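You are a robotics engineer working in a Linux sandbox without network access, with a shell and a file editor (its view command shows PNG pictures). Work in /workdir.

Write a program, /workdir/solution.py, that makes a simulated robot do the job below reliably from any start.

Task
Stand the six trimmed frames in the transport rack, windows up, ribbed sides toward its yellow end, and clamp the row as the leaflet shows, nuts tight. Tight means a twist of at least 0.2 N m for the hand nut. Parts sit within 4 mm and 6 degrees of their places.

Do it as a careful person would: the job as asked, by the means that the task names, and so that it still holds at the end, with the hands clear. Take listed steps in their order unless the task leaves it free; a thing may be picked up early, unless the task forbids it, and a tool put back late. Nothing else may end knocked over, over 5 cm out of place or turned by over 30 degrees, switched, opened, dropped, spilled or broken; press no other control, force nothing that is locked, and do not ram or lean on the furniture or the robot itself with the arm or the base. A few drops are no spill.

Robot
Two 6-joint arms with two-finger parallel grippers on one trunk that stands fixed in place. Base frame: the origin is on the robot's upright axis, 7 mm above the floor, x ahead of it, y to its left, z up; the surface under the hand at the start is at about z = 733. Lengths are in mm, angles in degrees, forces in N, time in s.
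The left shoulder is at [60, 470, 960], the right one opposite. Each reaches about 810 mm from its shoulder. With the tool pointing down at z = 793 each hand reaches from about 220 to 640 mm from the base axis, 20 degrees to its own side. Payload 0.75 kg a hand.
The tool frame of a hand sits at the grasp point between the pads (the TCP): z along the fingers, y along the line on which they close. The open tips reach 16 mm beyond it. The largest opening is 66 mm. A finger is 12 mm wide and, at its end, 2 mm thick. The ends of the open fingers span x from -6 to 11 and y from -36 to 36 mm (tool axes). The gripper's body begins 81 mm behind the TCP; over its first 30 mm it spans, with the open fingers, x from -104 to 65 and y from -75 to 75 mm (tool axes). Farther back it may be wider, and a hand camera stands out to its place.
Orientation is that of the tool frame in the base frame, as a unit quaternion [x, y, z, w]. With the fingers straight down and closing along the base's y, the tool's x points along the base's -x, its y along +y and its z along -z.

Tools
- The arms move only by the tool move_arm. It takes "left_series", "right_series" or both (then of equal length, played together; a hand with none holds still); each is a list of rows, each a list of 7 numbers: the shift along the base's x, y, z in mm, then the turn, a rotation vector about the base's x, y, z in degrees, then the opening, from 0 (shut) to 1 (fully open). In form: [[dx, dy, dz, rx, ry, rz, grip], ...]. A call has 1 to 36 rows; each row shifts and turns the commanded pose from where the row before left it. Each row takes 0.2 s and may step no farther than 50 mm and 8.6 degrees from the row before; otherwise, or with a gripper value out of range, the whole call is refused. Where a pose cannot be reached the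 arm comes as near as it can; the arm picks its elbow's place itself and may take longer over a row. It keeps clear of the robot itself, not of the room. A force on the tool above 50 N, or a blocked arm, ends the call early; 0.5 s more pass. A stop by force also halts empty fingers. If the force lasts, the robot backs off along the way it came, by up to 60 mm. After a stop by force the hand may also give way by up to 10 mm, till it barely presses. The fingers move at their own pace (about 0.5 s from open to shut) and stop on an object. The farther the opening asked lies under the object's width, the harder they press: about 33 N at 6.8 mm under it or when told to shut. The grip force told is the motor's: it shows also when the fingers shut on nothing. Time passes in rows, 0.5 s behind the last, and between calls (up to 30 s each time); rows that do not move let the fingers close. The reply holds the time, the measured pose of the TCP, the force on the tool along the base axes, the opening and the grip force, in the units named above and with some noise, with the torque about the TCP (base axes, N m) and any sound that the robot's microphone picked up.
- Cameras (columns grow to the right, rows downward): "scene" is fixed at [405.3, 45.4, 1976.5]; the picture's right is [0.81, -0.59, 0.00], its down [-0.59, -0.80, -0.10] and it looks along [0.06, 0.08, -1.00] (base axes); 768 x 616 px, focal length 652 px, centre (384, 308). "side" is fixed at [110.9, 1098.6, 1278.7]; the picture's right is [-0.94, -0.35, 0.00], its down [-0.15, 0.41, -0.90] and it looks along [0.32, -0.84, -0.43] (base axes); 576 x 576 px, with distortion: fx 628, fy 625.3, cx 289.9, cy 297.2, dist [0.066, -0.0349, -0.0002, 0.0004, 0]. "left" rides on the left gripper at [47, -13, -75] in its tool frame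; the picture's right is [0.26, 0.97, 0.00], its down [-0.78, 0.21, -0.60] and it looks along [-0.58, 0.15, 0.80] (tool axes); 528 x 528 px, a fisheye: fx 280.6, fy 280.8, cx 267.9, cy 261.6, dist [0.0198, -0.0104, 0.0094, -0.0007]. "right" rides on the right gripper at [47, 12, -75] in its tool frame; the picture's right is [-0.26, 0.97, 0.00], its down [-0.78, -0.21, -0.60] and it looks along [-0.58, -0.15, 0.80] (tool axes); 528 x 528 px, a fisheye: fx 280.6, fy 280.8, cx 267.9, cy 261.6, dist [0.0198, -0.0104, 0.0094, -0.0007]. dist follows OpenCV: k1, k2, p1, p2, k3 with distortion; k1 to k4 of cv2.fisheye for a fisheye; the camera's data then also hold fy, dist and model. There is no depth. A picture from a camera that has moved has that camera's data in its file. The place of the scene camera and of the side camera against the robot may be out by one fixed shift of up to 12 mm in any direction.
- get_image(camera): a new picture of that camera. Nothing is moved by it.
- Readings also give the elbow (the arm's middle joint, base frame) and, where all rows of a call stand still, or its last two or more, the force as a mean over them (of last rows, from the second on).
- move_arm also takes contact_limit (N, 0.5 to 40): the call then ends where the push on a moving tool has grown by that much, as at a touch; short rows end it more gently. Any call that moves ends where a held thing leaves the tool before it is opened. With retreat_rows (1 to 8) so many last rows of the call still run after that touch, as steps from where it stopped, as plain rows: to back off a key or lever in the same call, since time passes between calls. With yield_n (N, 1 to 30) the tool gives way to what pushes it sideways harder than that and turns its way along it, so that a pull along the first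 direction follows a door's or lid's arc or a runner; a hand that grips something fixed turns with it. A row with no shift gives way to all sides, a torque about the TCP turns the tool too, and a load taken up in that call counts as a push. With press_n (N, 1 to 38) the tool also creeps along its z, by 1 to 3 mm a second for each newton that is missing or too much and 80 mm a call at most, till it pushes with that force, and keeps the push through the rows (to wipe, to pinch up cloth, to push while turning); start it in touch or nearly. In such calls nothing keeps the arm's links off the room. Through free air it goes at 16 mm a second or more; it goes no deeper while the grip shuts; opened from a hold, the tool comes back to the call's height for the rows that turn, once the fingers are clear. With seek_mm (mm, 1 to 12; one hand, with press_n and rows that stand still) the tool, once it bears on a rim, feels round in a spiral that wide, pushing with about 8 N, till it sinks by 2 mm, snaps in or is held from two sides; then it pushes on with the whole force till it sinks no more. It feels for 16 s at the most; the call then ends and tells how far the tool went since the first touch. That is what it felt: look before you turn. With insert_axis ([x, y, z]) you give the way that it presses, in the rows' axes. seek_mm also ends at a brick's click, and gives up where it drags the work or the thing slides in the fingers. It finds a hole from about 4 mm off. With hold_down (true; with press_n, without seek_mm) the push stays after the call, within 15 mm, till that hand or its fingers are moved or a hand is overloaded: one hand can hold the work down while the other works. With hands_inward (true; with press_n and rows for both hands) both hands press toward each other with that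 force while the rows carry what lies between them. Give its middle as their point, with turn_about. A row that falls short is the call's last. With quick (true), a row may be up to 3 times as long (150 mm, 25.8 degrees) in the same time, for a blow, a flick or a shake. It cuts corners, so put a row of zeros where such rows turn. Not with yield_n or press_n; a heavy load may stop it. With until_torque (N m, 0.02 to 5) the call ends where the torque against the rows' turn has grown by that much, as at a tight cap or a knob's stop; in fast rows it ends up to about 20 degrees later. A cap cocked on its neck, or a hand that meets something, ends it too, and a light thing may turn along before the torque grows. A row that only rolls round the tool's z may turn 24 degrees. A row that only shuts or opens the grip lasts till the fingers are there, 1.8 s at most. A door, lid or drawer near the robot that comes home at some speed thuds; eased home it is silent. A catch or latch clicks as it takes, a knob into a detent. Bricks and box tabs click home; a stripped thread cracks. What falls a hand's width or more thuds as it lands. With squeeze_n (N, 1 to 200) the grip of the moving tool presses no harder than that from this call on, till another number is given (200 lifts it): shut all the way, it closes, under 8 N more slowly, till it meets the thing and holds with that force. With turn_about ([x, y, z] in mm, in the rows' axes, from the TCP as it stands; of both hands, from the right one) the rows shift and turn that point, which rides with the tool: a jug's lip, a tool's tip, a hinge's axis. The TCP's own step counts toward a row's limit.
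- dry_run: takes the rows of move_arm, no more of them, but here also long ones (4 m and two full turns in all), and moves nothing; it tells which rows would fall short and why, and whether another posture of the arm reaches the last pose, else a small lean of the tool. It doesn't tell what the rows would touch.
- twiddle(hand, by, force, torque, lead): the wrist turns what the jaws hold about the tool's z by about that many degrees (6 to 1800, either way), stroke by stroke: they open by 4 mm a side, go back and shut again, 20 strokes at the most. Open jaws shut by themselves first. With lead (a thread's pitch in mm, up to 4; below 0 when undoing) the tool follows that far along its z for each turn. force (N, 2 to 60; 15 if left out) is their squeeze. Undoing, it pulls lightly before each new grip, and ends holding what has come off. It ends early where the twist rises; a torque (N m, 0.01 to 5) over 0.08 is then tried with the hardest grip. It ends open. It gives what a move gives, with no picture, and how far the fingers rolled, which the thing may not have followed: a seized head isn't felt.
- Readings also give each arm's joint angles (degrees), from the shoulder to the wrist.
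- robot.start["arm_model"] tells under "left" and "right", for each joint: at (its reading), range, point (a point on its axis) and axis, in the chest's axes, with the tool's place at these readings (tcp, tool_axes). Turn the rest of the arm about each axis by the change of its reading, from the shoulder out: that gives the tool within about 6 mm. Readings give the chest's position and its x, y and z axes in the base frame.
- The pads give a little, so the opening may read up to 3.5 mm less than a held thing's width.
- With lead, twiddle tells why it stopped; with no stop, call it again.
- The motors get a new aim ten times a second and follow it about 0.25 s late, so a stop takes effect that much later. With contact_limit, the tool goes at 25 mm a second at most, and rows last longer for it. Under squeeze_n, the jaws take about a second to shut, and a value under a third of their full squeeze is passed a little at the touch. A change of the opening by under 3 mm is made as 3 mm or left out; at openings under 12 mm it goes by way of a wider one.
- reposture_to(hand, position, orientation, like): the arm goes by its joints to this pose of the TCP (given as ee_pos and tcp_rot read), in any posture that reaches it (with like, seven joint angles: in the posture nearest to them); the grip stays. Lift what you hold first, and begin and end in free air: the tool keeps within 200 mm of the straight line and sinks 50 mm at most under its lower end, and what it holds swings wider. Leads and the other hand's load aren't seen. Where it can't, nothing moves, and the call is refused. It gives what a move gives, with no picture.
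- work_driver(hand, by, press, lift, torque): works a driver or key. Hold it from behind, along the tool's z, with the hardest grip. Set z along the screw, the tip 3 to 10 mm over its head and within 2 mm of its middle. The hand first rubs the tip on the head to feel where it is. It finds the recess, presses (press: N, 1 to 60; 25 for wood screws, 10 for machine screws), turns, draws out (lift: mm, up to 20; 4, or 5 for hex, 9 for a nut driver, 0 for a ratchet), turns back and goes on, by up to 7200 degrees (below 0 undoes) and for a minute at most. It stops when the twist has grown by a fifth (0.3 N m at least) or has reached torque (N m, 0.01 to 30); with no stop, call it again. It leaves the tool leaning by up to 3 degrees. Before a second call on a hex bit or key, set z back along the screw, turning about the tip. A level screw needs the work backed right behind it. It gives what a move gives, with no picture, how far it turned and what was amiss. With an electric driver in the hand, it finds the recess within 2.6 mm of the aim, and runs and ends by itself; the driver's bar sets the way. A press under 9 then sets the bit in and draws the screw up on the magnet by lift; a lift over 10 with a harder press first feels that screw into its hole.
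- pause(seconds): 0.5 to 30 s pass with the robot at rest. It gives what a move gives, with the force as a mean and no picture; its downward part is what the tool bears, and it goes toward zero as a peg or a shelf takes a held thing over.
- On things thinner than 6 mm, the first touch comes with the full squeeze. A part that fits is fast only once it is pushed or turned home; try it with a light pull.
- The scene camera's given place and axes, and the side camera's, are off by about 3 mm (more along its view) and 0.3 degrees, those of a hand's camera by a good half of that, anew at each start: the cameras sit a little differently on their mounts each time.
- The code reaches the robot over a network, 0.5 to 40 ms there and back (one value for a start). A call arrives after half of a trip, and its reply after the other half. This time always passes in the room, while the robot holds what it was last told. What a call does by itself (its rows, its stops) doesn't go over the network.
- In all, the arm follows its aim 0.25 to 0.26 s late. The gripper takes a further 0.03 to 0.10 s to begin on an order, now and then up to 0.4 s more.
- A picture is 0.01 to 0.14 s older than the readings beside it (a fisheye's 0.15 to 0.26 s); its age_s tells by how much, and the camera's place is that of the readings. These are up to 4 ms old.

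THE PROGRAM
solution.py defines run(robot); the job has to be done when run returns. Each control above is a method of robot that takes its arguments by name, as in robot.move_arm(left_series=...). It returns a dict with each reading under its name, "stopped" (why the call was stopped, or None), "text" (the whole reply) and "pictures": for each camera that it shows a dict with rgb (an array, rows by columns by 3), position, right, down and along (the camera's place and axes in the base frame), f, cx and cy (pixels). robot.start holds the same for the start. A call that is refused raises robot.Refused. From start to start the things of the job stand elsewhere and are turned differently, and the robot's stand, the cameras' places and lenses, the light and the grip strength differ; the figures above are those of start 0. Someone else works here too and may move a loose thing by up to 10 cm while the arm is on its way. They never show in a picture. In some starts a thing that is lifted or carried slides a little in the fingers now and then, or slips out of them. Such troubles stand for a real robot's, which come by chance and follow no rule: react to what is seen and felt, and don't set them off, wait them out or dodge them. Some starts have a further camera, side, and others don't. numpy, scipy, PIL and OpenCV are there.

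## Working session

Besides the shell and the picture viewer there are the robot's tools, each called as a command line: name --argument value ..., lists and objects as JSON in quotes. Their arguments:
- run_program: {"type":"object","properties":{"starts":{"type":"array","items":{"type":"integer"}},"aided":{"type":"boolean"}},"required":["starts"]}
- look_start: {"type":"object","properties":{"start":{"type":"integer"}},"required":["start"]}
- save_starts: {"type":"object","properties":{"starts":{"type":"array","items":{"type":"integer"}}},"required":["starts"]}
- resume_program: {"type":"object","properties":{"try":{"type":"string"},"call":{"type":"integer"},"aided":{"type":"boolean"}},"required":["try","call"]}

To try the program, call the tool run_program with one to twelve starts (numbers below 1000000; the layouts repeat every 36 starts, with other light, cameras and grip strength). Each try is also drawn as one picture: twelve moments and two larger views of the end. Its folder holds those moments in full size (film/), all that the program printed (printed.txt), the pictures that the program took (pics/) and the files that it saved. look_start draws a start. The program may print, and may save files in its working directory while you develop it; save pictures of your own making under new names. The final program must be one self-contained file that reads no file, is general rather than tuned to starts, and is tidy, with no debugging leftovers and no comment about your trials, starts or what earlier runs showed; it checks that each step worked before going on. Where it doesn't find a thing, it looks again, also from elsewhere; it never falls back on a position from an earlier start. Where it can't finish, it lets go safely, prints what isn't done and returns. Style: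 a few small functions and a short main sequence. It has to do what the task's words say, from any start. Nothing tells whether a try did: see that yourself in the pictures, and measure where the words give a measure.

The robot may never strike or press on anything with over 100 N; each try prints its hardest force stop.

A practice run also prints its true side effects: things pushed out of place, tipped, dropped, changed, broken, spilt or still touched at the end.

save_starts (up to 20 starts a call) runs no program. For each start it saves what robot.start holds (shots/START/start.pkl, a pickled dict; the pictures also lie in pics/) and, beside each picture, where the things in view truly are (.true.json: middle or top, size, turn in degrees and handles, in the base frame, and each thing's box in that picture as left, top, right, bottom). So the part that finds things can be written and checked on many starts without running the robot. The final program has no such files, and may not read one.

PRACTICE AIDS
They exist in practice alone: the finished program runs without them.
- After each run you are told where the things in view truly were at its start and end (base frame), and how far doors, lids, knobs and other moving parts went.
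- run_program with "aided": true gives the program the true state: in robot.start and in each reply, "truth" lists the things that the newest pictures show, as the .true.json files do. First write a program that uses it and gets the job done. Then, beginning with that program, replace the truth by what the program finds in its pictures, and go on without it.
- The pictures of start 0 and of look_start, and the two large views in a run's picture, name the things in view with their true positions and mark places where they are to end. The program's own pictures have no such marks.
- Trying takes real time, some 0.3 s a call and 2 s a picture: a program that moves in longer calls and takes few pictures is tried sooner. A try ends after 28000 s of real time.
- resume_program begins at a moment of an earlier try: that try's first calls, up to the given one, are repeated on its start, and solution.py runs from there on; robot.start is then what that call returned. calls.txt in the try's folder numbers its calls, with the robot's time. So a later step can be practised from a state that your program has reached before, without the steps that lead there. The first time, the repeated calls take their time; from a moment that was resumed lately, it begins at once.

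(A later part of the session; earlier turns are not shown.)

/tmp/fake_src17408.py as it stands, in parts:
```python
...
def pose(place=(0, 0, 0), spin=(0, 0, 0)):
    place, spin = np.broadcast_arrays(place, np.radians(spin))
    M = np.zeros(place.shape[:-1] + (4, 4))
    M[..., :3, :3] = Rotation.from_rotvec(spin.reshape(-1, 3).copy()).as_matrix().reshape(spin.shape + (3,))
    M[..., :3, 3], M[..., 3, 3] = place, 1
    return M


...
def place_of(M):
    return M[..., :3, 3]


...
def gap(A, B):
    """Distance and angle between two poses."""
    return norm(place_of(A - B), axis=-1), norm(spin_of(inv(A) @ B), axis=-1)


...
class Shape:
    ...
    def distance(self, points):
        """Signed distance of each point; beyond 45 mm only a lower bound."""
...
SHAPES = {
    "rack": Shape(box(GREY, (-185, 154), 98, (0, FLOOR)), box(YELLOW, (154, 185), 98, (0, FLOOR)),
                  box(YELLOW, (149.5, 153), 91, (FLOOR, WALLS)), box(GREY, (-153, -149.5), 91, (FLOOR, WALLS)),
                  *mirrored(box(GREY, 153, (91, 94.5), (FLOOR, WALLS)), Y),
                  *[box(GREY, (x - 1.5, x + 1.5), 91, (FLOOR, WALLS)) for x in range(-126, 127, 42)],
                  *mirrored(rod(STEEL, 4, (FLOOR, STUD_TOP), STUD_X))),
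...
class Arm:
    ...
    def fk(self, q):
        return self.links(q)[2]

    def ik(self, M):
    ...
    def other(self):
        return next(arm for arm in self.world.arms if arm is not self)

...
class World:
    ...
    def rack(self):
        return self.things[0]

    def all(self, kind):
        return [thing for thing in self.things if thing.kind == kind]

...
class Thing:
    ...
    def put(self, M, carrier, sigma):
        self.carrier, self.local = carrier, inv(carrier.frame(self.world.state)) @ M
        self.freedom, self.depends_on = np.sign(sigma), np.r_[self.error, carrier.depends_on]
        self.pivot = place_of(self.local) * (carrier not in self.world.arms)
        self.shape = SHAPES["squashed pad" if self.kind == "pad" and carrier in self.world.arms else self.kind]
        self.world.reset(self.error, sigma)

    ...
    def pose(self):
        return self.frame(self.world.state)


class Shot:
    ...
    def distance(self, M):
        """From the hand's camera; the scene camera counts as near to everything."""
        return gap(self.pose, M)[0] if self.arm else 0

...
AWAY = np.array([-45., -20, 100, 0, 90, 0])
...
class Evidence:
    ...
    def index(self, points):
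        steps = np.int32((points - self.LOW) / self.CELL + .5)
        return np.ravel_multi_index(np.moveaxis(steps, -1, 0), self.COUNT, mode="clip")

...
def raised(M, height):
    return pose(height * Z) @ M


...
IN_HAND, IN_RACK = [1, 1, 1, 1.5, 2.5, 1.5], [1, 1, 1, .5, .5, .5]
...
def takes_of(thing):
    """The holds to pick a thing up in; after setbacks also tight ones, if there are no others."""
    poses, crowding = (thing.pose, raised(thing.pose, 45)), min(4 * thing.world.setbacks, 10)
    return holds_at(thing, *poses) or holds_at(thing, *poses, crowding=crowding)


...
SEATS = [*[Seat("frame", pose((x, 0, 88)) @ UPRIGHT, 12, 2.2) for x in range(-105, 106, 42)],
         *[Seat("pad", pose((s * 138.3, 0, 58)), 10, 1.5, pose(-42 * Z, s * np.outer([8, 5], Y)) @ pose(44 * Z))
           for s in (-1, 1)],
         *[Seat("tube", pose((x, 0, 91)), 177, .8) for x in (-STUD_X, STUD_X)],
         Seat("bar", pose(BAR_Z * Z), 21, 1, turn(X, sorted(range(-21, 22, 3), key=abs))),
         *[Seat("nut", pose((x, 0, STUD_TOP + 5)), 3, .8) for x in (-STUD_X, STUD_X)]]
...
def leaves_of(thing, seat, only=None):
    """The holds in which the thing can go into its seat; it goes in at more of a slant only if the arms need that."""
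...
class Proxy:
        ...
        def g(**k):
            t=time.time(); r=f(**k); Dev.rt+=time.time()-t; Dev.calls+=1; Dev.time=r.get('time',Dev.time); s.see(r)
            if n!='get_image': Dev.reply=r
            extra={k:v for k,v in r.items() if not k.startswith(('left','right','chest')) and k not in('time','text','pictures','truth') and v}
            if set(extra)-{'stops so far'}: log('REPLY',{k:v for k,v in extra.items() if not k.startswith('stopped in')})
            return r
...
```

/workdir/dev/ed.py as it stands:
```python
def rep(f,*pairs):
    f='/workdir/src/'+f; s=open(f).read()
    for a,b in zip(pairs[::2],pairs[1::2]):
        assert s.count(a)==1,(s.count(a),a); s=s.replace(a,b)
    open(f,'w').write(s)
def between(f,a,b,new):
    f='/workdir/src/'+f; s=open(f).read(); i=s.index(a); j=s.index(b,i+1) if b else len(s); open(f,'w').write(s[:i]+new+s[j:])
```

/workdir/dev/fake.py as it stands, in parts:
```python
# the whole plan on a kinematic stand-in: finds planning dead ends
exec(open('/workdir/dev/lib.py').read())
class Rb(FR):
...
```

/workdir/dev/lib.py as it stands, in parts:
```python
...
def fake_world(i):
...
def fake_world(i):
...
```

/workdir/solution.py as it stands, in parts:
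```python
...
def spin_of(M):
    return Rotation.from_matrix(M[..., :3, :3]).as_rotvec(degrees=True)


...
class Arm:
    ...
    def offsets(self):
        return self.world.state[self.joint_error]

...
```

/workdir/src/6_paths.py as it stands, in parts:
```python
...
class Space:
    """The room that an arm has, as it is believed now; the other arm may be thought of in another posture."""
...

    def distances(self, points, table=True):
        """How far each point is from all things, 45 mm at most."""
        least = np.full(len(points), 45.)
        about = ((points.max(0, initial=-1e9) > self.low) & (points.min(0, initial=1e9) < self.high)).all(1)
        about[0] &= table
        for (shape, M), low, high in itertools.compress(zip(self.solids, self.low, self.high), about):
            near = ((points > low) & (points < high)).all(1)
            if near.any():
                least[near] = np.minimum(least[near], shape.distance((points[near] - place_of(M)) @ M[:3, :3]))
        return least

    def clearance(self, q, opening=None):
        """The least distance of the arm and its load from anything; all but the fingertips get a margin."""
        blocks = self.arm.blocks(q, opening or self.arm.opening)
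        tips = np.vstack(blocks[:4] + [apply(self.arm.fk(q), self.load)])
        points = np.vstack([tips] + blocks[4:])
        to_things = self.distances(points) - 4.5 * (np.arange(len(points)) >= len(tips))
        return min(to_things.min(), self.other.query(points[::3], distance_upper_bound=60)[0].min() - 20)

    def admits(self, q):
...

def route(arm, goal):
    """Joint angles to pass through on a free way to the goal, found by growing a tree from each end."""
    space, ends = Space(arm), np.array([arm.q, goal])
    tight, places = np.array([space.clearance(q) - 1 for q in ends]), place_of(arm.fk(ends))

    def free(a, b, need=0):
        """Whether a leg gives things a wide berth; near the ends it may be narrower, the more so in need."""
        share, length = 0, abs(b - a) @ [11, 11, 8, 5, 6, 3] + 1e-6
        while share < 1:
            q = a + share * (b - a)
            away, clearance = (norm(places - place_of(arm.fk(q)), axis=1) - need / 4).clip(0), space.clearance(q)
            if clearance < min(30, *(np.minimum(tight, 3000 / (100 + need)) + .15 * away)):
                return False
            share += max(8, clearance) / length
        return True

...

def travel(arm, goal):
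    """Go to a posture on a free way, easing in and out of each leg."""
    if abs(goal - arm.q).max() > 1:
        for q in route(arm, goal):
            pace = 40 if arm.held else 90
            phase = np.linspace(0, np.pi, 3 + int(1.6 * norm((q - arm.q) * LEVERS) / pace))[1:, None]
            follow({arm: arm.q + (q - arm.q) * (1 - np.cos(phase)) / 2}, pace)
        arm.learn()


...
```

View /tmp/m1.png

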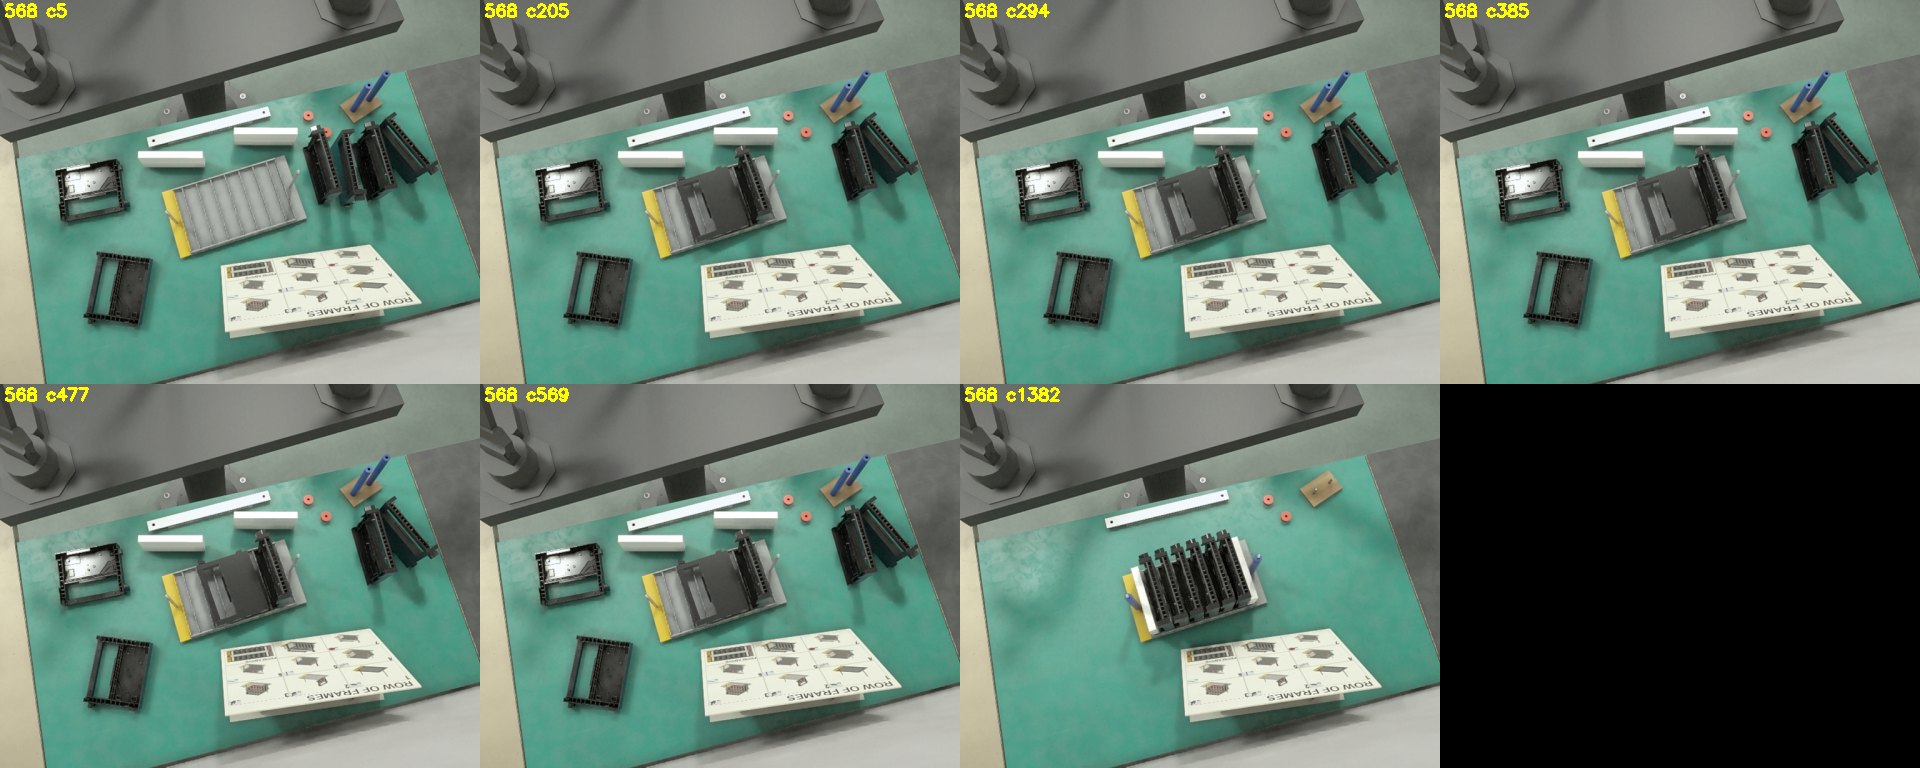

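View /tmp/m2.png

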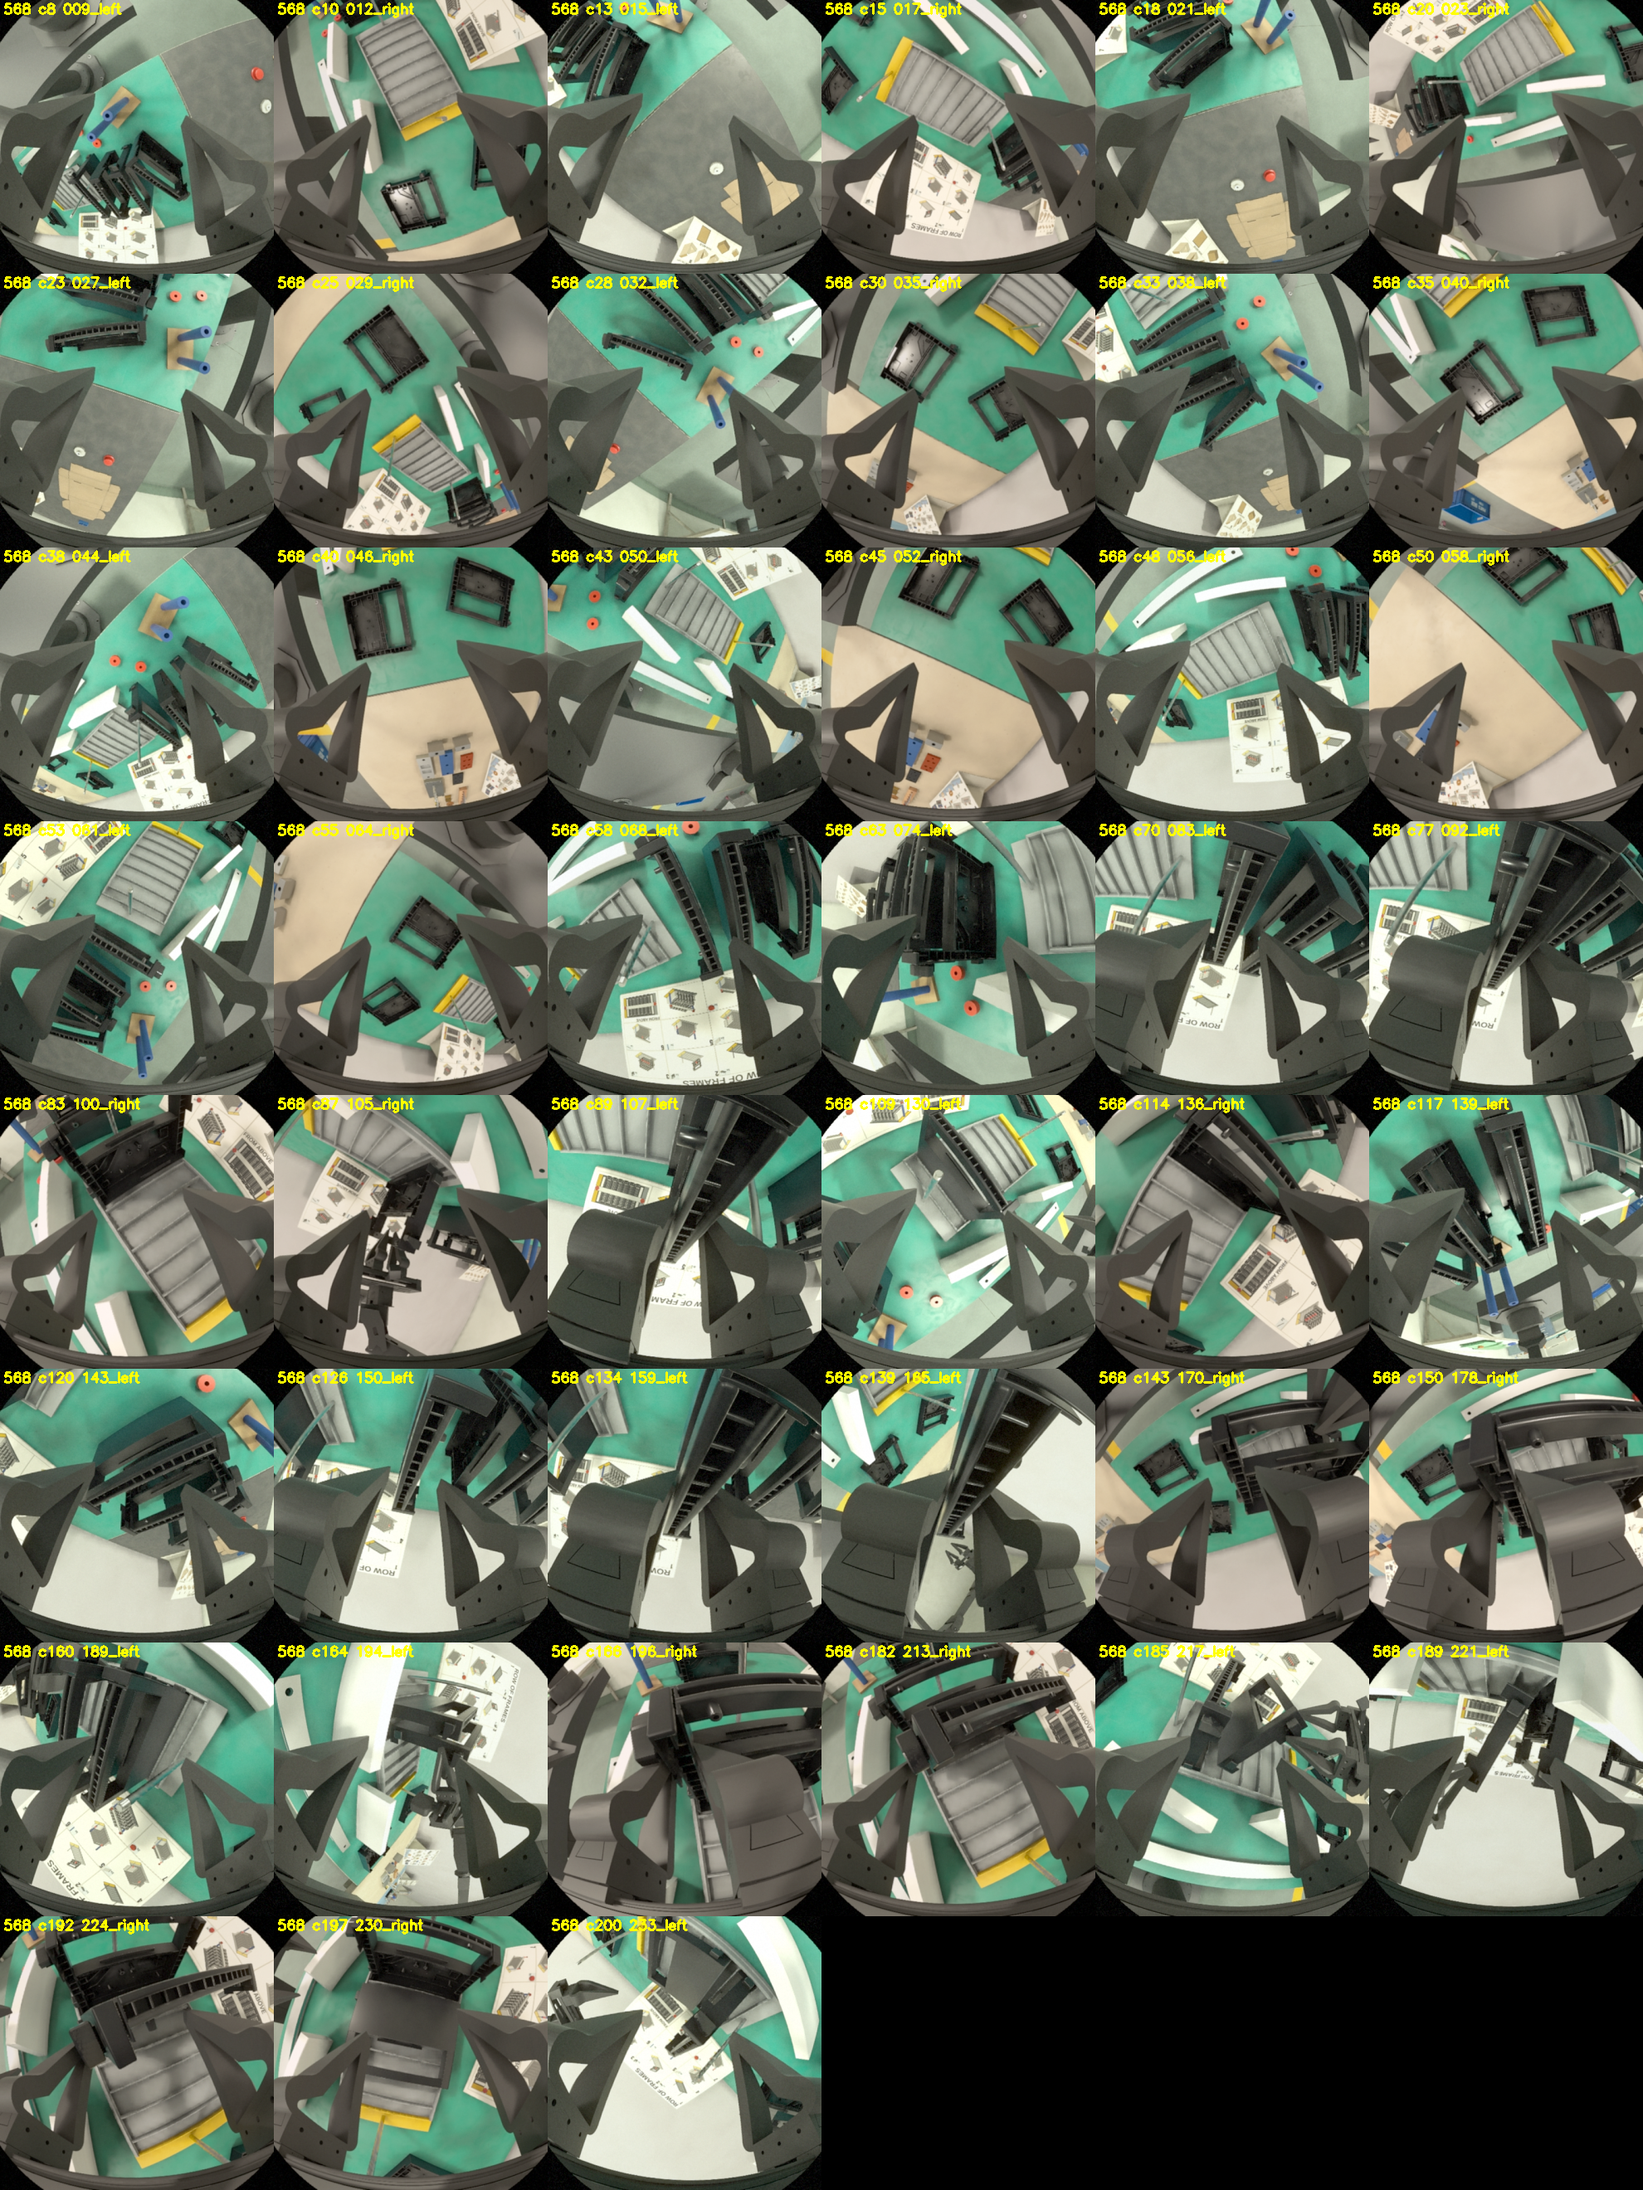

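```bash
cd /workdir && head -20 dev/lib.py && cd src && PYTHONPATH=../dev python3 - <<'E'
from ed import *
rep('6_paths.py',
'''    def distances(self, points, table=True):
        """How far each point is from all things, 45 mm at most."""
        least = np.full(len(points), 45.)
        about = ((points.max(0, initial=-1e9) > self.low) & (points.min(0, initial=1e9) < self.high)).all(1)
        about[0] &= table
        for (shape, M), low, high in itertools.compress(zip(self.solids, self.low, self.high), about):
            near = ((points > low) & (points < high)).all(1)
            if near.any():
                least[near] = np.minimum(least[near], shape.distance((points[near] - place_of(M)) @ M[:3, :3]))
        return least

    def clearance(self, q, opening=None):
        """The least distance of the arm and its load from anything; all but the fingertips get a margin."""
''','''    def gaps(self, points, table=True):
        """How far each thing is from each point, 45 mm at most."""
        gaps = np.full((len(self.solids), len(points)), 45.)
        about = ((points.max(0, initial=-1e9) > self.low) & (points.min(0, initial=1e9) < self.high)).all(1)
        about[0] &= table
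        for (shape, M), low, high, row in itertools.compress(zip(self.solids, self.low, self.high, gaps), about):
            near = ((points > low) & (points < high)).all(1)
            if near.any():
                row[near] = shape.distance((points[near] - place_of(M)) @ M[:3, :3]).clip(max=45)
        return gaps

    def distances(self, points, table=True):
        return self.gaps(points, table).min(0)

    def clearances(self, q, opening=None):
        """How far the arm and its load are from each thing and the other arm; all but the fingertips get a margin."""
''',
'''        to_things = self.distances(points) - 4.5 * (np.arange(len(points)) >= len(tips))
        return min(to_things.min(), self.other.query(points[::3], distance_upper_bound=60)[0].min() - 20)
''','''        to_things = self.gaps(points) - 4.5 * (np.arange(len(points)) >= len(tips))
        return np.append(to_things.min(1), self.other.query(points[::3], distance_upper_bound=60)[0].min() - 20)

    def clearance(self, q, opening=None):
        return self.clearances(q, opening).min()
''',
'''space.clearance(q) - 1 for q in ends]''','''space.clearances(q) - 1 for q in ends]''',
'''        """Whether a leg gives things a wide berth; near the ends it may be narrower, the more so in need."""
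        share, length = 0, abs(b - a) @ [11, 11, 8, 5, 6, 3] + 1e-6
        while share < 1:
            q = a + share * (b - a)
            away, clearance = (norm(places - place_of(arm.fk(q)), axis=1) - need / 4).clip(0), space.clearance(q)
            if clearance < min(30, *(np.minimum(tight, 3000 / (100 + need)) + .15 * away)):
                return False
            share += max(8, clearance) / length
''','''        """Whether a leg gives things a wide berth. It is narrower in need, and for what is near at the ends."""
        berths = np.minimum(tight, tight.min(1, keepdims=True) + max(0, 20 - need / 50)).clip(max=3000 / (100 + need))
        share, length = 0, abs(b - a) @ [11, 11, 8, 5, 6, 3] + 1e-6
        while share < 1:
            q = a + share * (b - a)
            away, clearances = (norm(places - place_of(arm.fk(q)), axis=1) - need / 4).clip(0), space.clearances(q)
            if (clearances < (berths + .15 * away[:, None]).min(0, initial=30)).any():
                return False
            share += max(8, clearances.min()) / length
''')
E
cd .. && cat > dev/rt.py <<'E'
# old against new route: frame 2 to its hover pose, with noisy beliefs; least distance from loose things
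exec(open('/workdir/dev/lib.py').read())
old=open('/workdir/bak/src13/6_paths.py').read(); old=old[old.index('def route'):old.index('def travel')].replace('def route','def route0')
exec(old)
for st in eval(sys.argv[1]):
    w=fake_world(st)
    for a in w.arms: a.read=a.wanted=AWAY
    fr=sorted(w.all('frame'),key=lambda t:gap(t.pose,w.rack.pose@SEATS[0].local)[0]); R=w.rack.pose
    res={route0:[],route:[]}
    fr[0].put(R@SEATS[0].local,w.rack,IN_RACK); fr[0].seat=SEATS[0]; M0=fr[1].pose
    takes,leaves=takes_of(fr[1]),leaves_of(fr[1],SEATS[1])
    hs=sorted([h for k,h in leaves.items() if k in takes],key=first)[:4]
    print(st,len(hs))
    for i in range(int(sys.argv[2])*bool(hs)):
        h=hs[i%len(hs)]; a=h.arm; g=np.random.default_rng(i)
        fr[0].put(R@pose(g.uniform(0,1)*float(sys.argv[3])*X)@SEATS[0].local,w.rack,IN_RACK)
        for b in w.arms: b.read=b.wanted=AWAY; b.held=None; b.opening=66
        a.read=a.ik(raised(M0,45)@h.grasp); a.held=fr[1]; a.opening=h.width; fr[1].put(raised(M0,45),a,IN_HAND)
        goal=a.ik(raised(R@SEATS[1].local,22)@h.grasp); sp=Space(a)
        idx=[k for k,(s,M) in enumerate(sp.solids) if s is SHAPES['pad']]
        for f in res:
            RNG=np.random.default_rng(i); t=time.time()
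            try: p=[a.q]+f(a,goal)
            except Trouble as e: res[f].append((99,time.time()-t)); continue
            t=time.time()-t
            res[f].append((min(sp.clearances(q)[idx].min() for u,v in zip(p,p[1:]) for q in np.linspace(u,v,30)),t))
    for f in res: r=np.array(res[f]); print(st,f.__name__,np.sort(r[:,0]).round()[:14],'none',(r[:,0]==99).sum(),'t %.1f max %.1f'%(r[:,1].mean(),r[:,1].max()))
E
(timeout 250 python3 dev/rt.py "[27]" 40 3 & timeout 250 python3 dev/rt.py "[27]" 40 10; wait)
```

```text
import sys,glob,json,pickle,os
os.environ['OPENBLAS_NUM_THREADS']='1'
src=''.join(open(f).read() for f in sorted(glob.glob('/workdir/src/[1-9]_*.py')))+open('/workdir/src/hook.py').read()
_f='/tmp/fake_src%d.py'%os.getpid(); open(_f,'w').write(src); exec(compile(src,_f,'exec'))
cv2.setNumThreads(1)
def log(*a): pass
Dev.save=False
def load(f):
    if isinstance(f,int): f=sorted(glob.glob(f'/workdir/runs/*_start{f}/survey.pkl'))[-1]
    w,shots,truth=undump(f)
    for s in shots: s.jitter=w.jitter if hasattr(w,'jitter') else w.jitters[0] if hasattr(w,'jitters') else s.jitter; s.rgb=cv2.GaussianBlur(np.float32(s.rgb),(0,0),.7) if not hasattr(s,"clear") else np.float32(s.rgb); s.clear=s.clear_view()
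    Dev.truth=truth
    return w,shots,truth
HAVE=sorted({int(f.split('start')[1].split('/')[0]) for f in glob.glob('/workdir/runs/*/survey.pkl')})
class FR:
    def __init__(s,i): s.start=pickle.load(open(f'/workdir/shots/{i%36}/start.pkl','rb')); s.t=0
_load=load
def load(f):
    w0,shots,truth=_load(f); w=World(FR(0))
    for s in shots:
27 4
27 route0 [ 9.  9. 11. 11. 12. 12. 13. 13. 13. 14. 15. 15. 16. 16.] none 0 t 2.0 max 3.8
27 route [12. 15. 15. 16. 17. 18. 18. 19. 19. 19. 19. 19. 19. 19.] none 0 t 2.0 max 4.0
27 4
27 route0 [ 6.  8.  8.  9.  9. 10. 10. 11. 11. 11. 11. 12. 12. 13.] none 0 t 2.2 max 4.7
27 route [12. 14. 15. 15. 15. 16. 16. 17. 17. 19. 19. 19. 19. 19.] none 0 t 2.3 max 5.0
```

```bash
cd /workdir && cp bak/sol062.py solution.py && cat >> solution.py <<'E'


_route, _fill = route, fill
def _loc(w, M):
    L = inv(w.rack.pose) @ M
    return place_of(L).round(1).tolist(), spin_of(L).round(1).tolist()
def route(arm, goal):
    r = _route(arm, goal); w = arm.world
    print(arm.name, "held" if arm.held else "", "legs", len(r), "pads", [_loc(w, t.pose) for t in w.all("pad")])
    if arm.held:
        sp = Space(arm); p = [arm.q] + r
        print("  rack", place_of(w.rack.pose).round(1), spin_of(w.rack.pose).round(1), "off", arm.offsets.round(1))
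        for u, v in zip(p, p[1:]):
            print("  to", _loc(w, arm.fk(v) @ inv(arm.grasp)), [round(sp.clearance(q)) for q in np.linspace(u, v, 20)])
    return r
def fill(world, seat):
    print([(t.kind, _loc(world, t.pose)) for t in world.things])
    _fill(world, seat)
    if seat is SEATS[1]:
        globals()["withdraw"] = lambda arm: None
        raise RuntimeError("probe ends")
E
python3 -m py_compile solution.py; rm -rf __pycache__
```

```text
(no output)
```

run_program --starts '[567]'

```text
start 567: the program crashed; ended at 349 s after 187 calls; force stops 0; side effects: none; picture: runs/065_start567/film.png
truly, at the start (base frame, mm): transport rack middle [489.0, 10.0, 832.0], turned -78.0 degrees; trimmed frame middle [478.0, 252.0, 813.0], turned 10.0 degrees; trimmed frame middle [461.0, 307.0, 813.0], turned -167.0 degrees; trimmed frame middle [464.0, 392.0, 813.0], turned 4.0 degrees; trimmed frame middle [512.0, 506.0, 813.0], turned -144.0 degrees; trimmed frame middle [457.0, -330.0, 756.0], turned -76.0 degrees; trimmed frame middle [735.0, -241.0, 756.0], turned -166.0 degrees; foam pad middle [346.0, 91.0, 783.0], turned 11.0 degrees; spacer tube middle [254.0, 290.0, 826.0], turned -55.0 degrees; foam pad middle [387.0, -115.0, 783.0], turned 11.0 degrees; spacer tube middle [288.0, 241.0, 826.0], turned -55.0 degrees; hold-down bar middle [320.0, -35.0, 746.0], turned -77.0 degrees; hand nut middle [278.0, 421.0, 746.0], turned 14.0 degrees; hand nut middle [222.0, 437.0, 746.0], turned 118.0 degrees; peg board middle [271.0, 266.0, 758.0], turned -55.0 degrees
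truly, at the end (base frame, mm): transport rack middle [489.0, 10.0, 832.0], turned -78.0 degrees; trimmed frame middle [463.0, 110.0, 826.0], turned 12.0 degrees; trimmed frame middle [471.0, 69.0, 826.0], turned 12.0 degrees; trimmed frame middle [464.0, 392.0, 813.0], turned 4.0 degrees; trimmed frame middle [512.0, 506.0, 813.0], turned -144.0 degrees; trimmed frame middle [457.0, -330.0, 756.0], turned -76.0 degrees; trimmed frame middle [735.0, -241.0, 756.0], turned -166.0 degrees; foam pad middle [341.0, 90.0, 783.0], turned 11.0 degrees; spacer tube middle [254.0, 290.0, 826.0], turned -55.0 degrees; foam pad middle [387.0, -115.0, 783.0], turned 11.0 degrees; spacer tube middle [288.0, 241.0, 826.0], turned -55.0 degrees; hold-down bar middle [320.0, -35.0, 746.0], turned -77.0 degrees; hand nut middle [278.0, 421.0, 746.0], turned 14.0 degrees; hand nut middle [222.0, 437.0, 746.0], turned 118.0 degrees; leaflet middle [747.0, 109.0, 870.0], turned -84.0 degrees; peg board middle [271.0, 266.0, 758.0], turned -55.0 degrees
'frame', ([296.7, 184.7, 18.0], [-0.0, 0.0, -88.1])), ('frame', ([-297.8, 25.0, 75.0], [69.9, -68.3, -68.3])), ('frame', ([-380.3, 60.1, 75.0], [72.8, 63.5, 63.5])), ('frame', ([-481.0, 116.9, 75.0], [79.2, -50.8, -50.8])), ('frame', ([-104.0, 1.2, 87.6], [69.3, 69.7, 69.1]))]
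left  legs 2 pads [([102.0, -125.6, 45.0], [-0.0, 0.0, -90.3]), ([101.9, -125.6, 45.0], [0.0, 0.0, 89.7])]
left  legs 1 pads [([102.0, -125.6, 45.0], [-0.0, 0.0, -90.3]), ([101.9, -125.6, 45.0], [0.0, 0.0, 89.7])]
right  legs 1 pads [([101.8, -125.6, 45.0], [-0.0, 0.0, -90.3]), ([101.8, -125.7, 45.0], [0.0, 0.0, 89.7])]
left  legs 1 pads [([101.8, -125.6, 45.0], [-0.0, 0.0, -90.3]), ([101.8, -125.7, 45.0], [0.0, 0.0, 89.7])]
left held legs 5 pads [([102.2, -125.6, 45.0], [-0.0, 0.0, -90.3]), ([102.2, -125.6, 45.0], [0.0, 0.0, 89.7])]
  rack [492.7  18.4 734.4] [ -0.   -0.  -77.4] off [ 0.3  0.5 -0.2 -3.8  1.4 -4.2]
  to ([-284.4, 14.9, 229.2], [69.0, -68.3, -67.7]) [40, 40, 40, 40, 40, 40, 40, 40, 40, 40, 40, 40, 40, 40, 40, 40, 40, 40, 40, 40]
  to ([-100.0, 71.7, 397.2], [55.4, 40.3, 111.9]) [40, 40, 40, 40, 40, 40, 40, 40, 40, 40, 40, 40, 40, 40, 40, 40, 40, 40, 40, 40]
  to ([-48.2, -16.9, 205.0], [73.8, 63.8, 69.0]) [40, 40, 40, 40, 40, 40, 40, 40, 40, 40, 40, 40, 40, 40, 35, 29, 24, 21, 18, 15]
  to ([-53.1, -15.7, 168.3], [69.3, 69.3, 69.3]) [15, 15, 15, 15, 15, 15, 15, 15, 15, 15, 15, 15, 15, 15, 15, 15, 15, 15, 15, 15]
  to ([-63.0, 0.0, 110.0], [69.3, 69.3, 69.3]) [15, 14, 14, 14, 14, 13, 13, 12, 12, 11, 11, 10, 10, 9, 9, 8, 7, 7, 6, 5]
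right  legs 1 pads [([102.2, -125.6, 45.0], [-0.0, 0.0, -90.3]), ([102.2, -125.6, 45.0], [0.0, 0.0, 89.7])]
right  legs 3 pads [([102.2, -125.6, 45.0], [-0.0, 0.0, -90.3]), ([102.2, -125.6, 45.0], [0.0, 0.0, 89.7])]
right  legs 2 pads [([101.6, -125.2, 45.0], [-0.0, 0.0, -90.2]), ([101.6, -125.2, 45.0], [0.0, 0.0, 89.8])]
left  legs 1 pads [([101.6, -125.2, 45.0], [-0.0, 0.0, -90.2]), ([101.6, -125.2, 45.0], [0.0, 0.0, 89.8])]
Traceback (most recent call last):
  File "solution.py", line 1790, in run
    assemble(world)
    ~~~~~~~~^^^^^^^
  File "solution.py", line 1777, in assemble
    fill(world, seat)
    ~~~~^^^^^^^^^^^^^
  File "solution.py", line 1820, in fill
    raise RuntimeError("probe ends")
RuntimeError: probe ends
```

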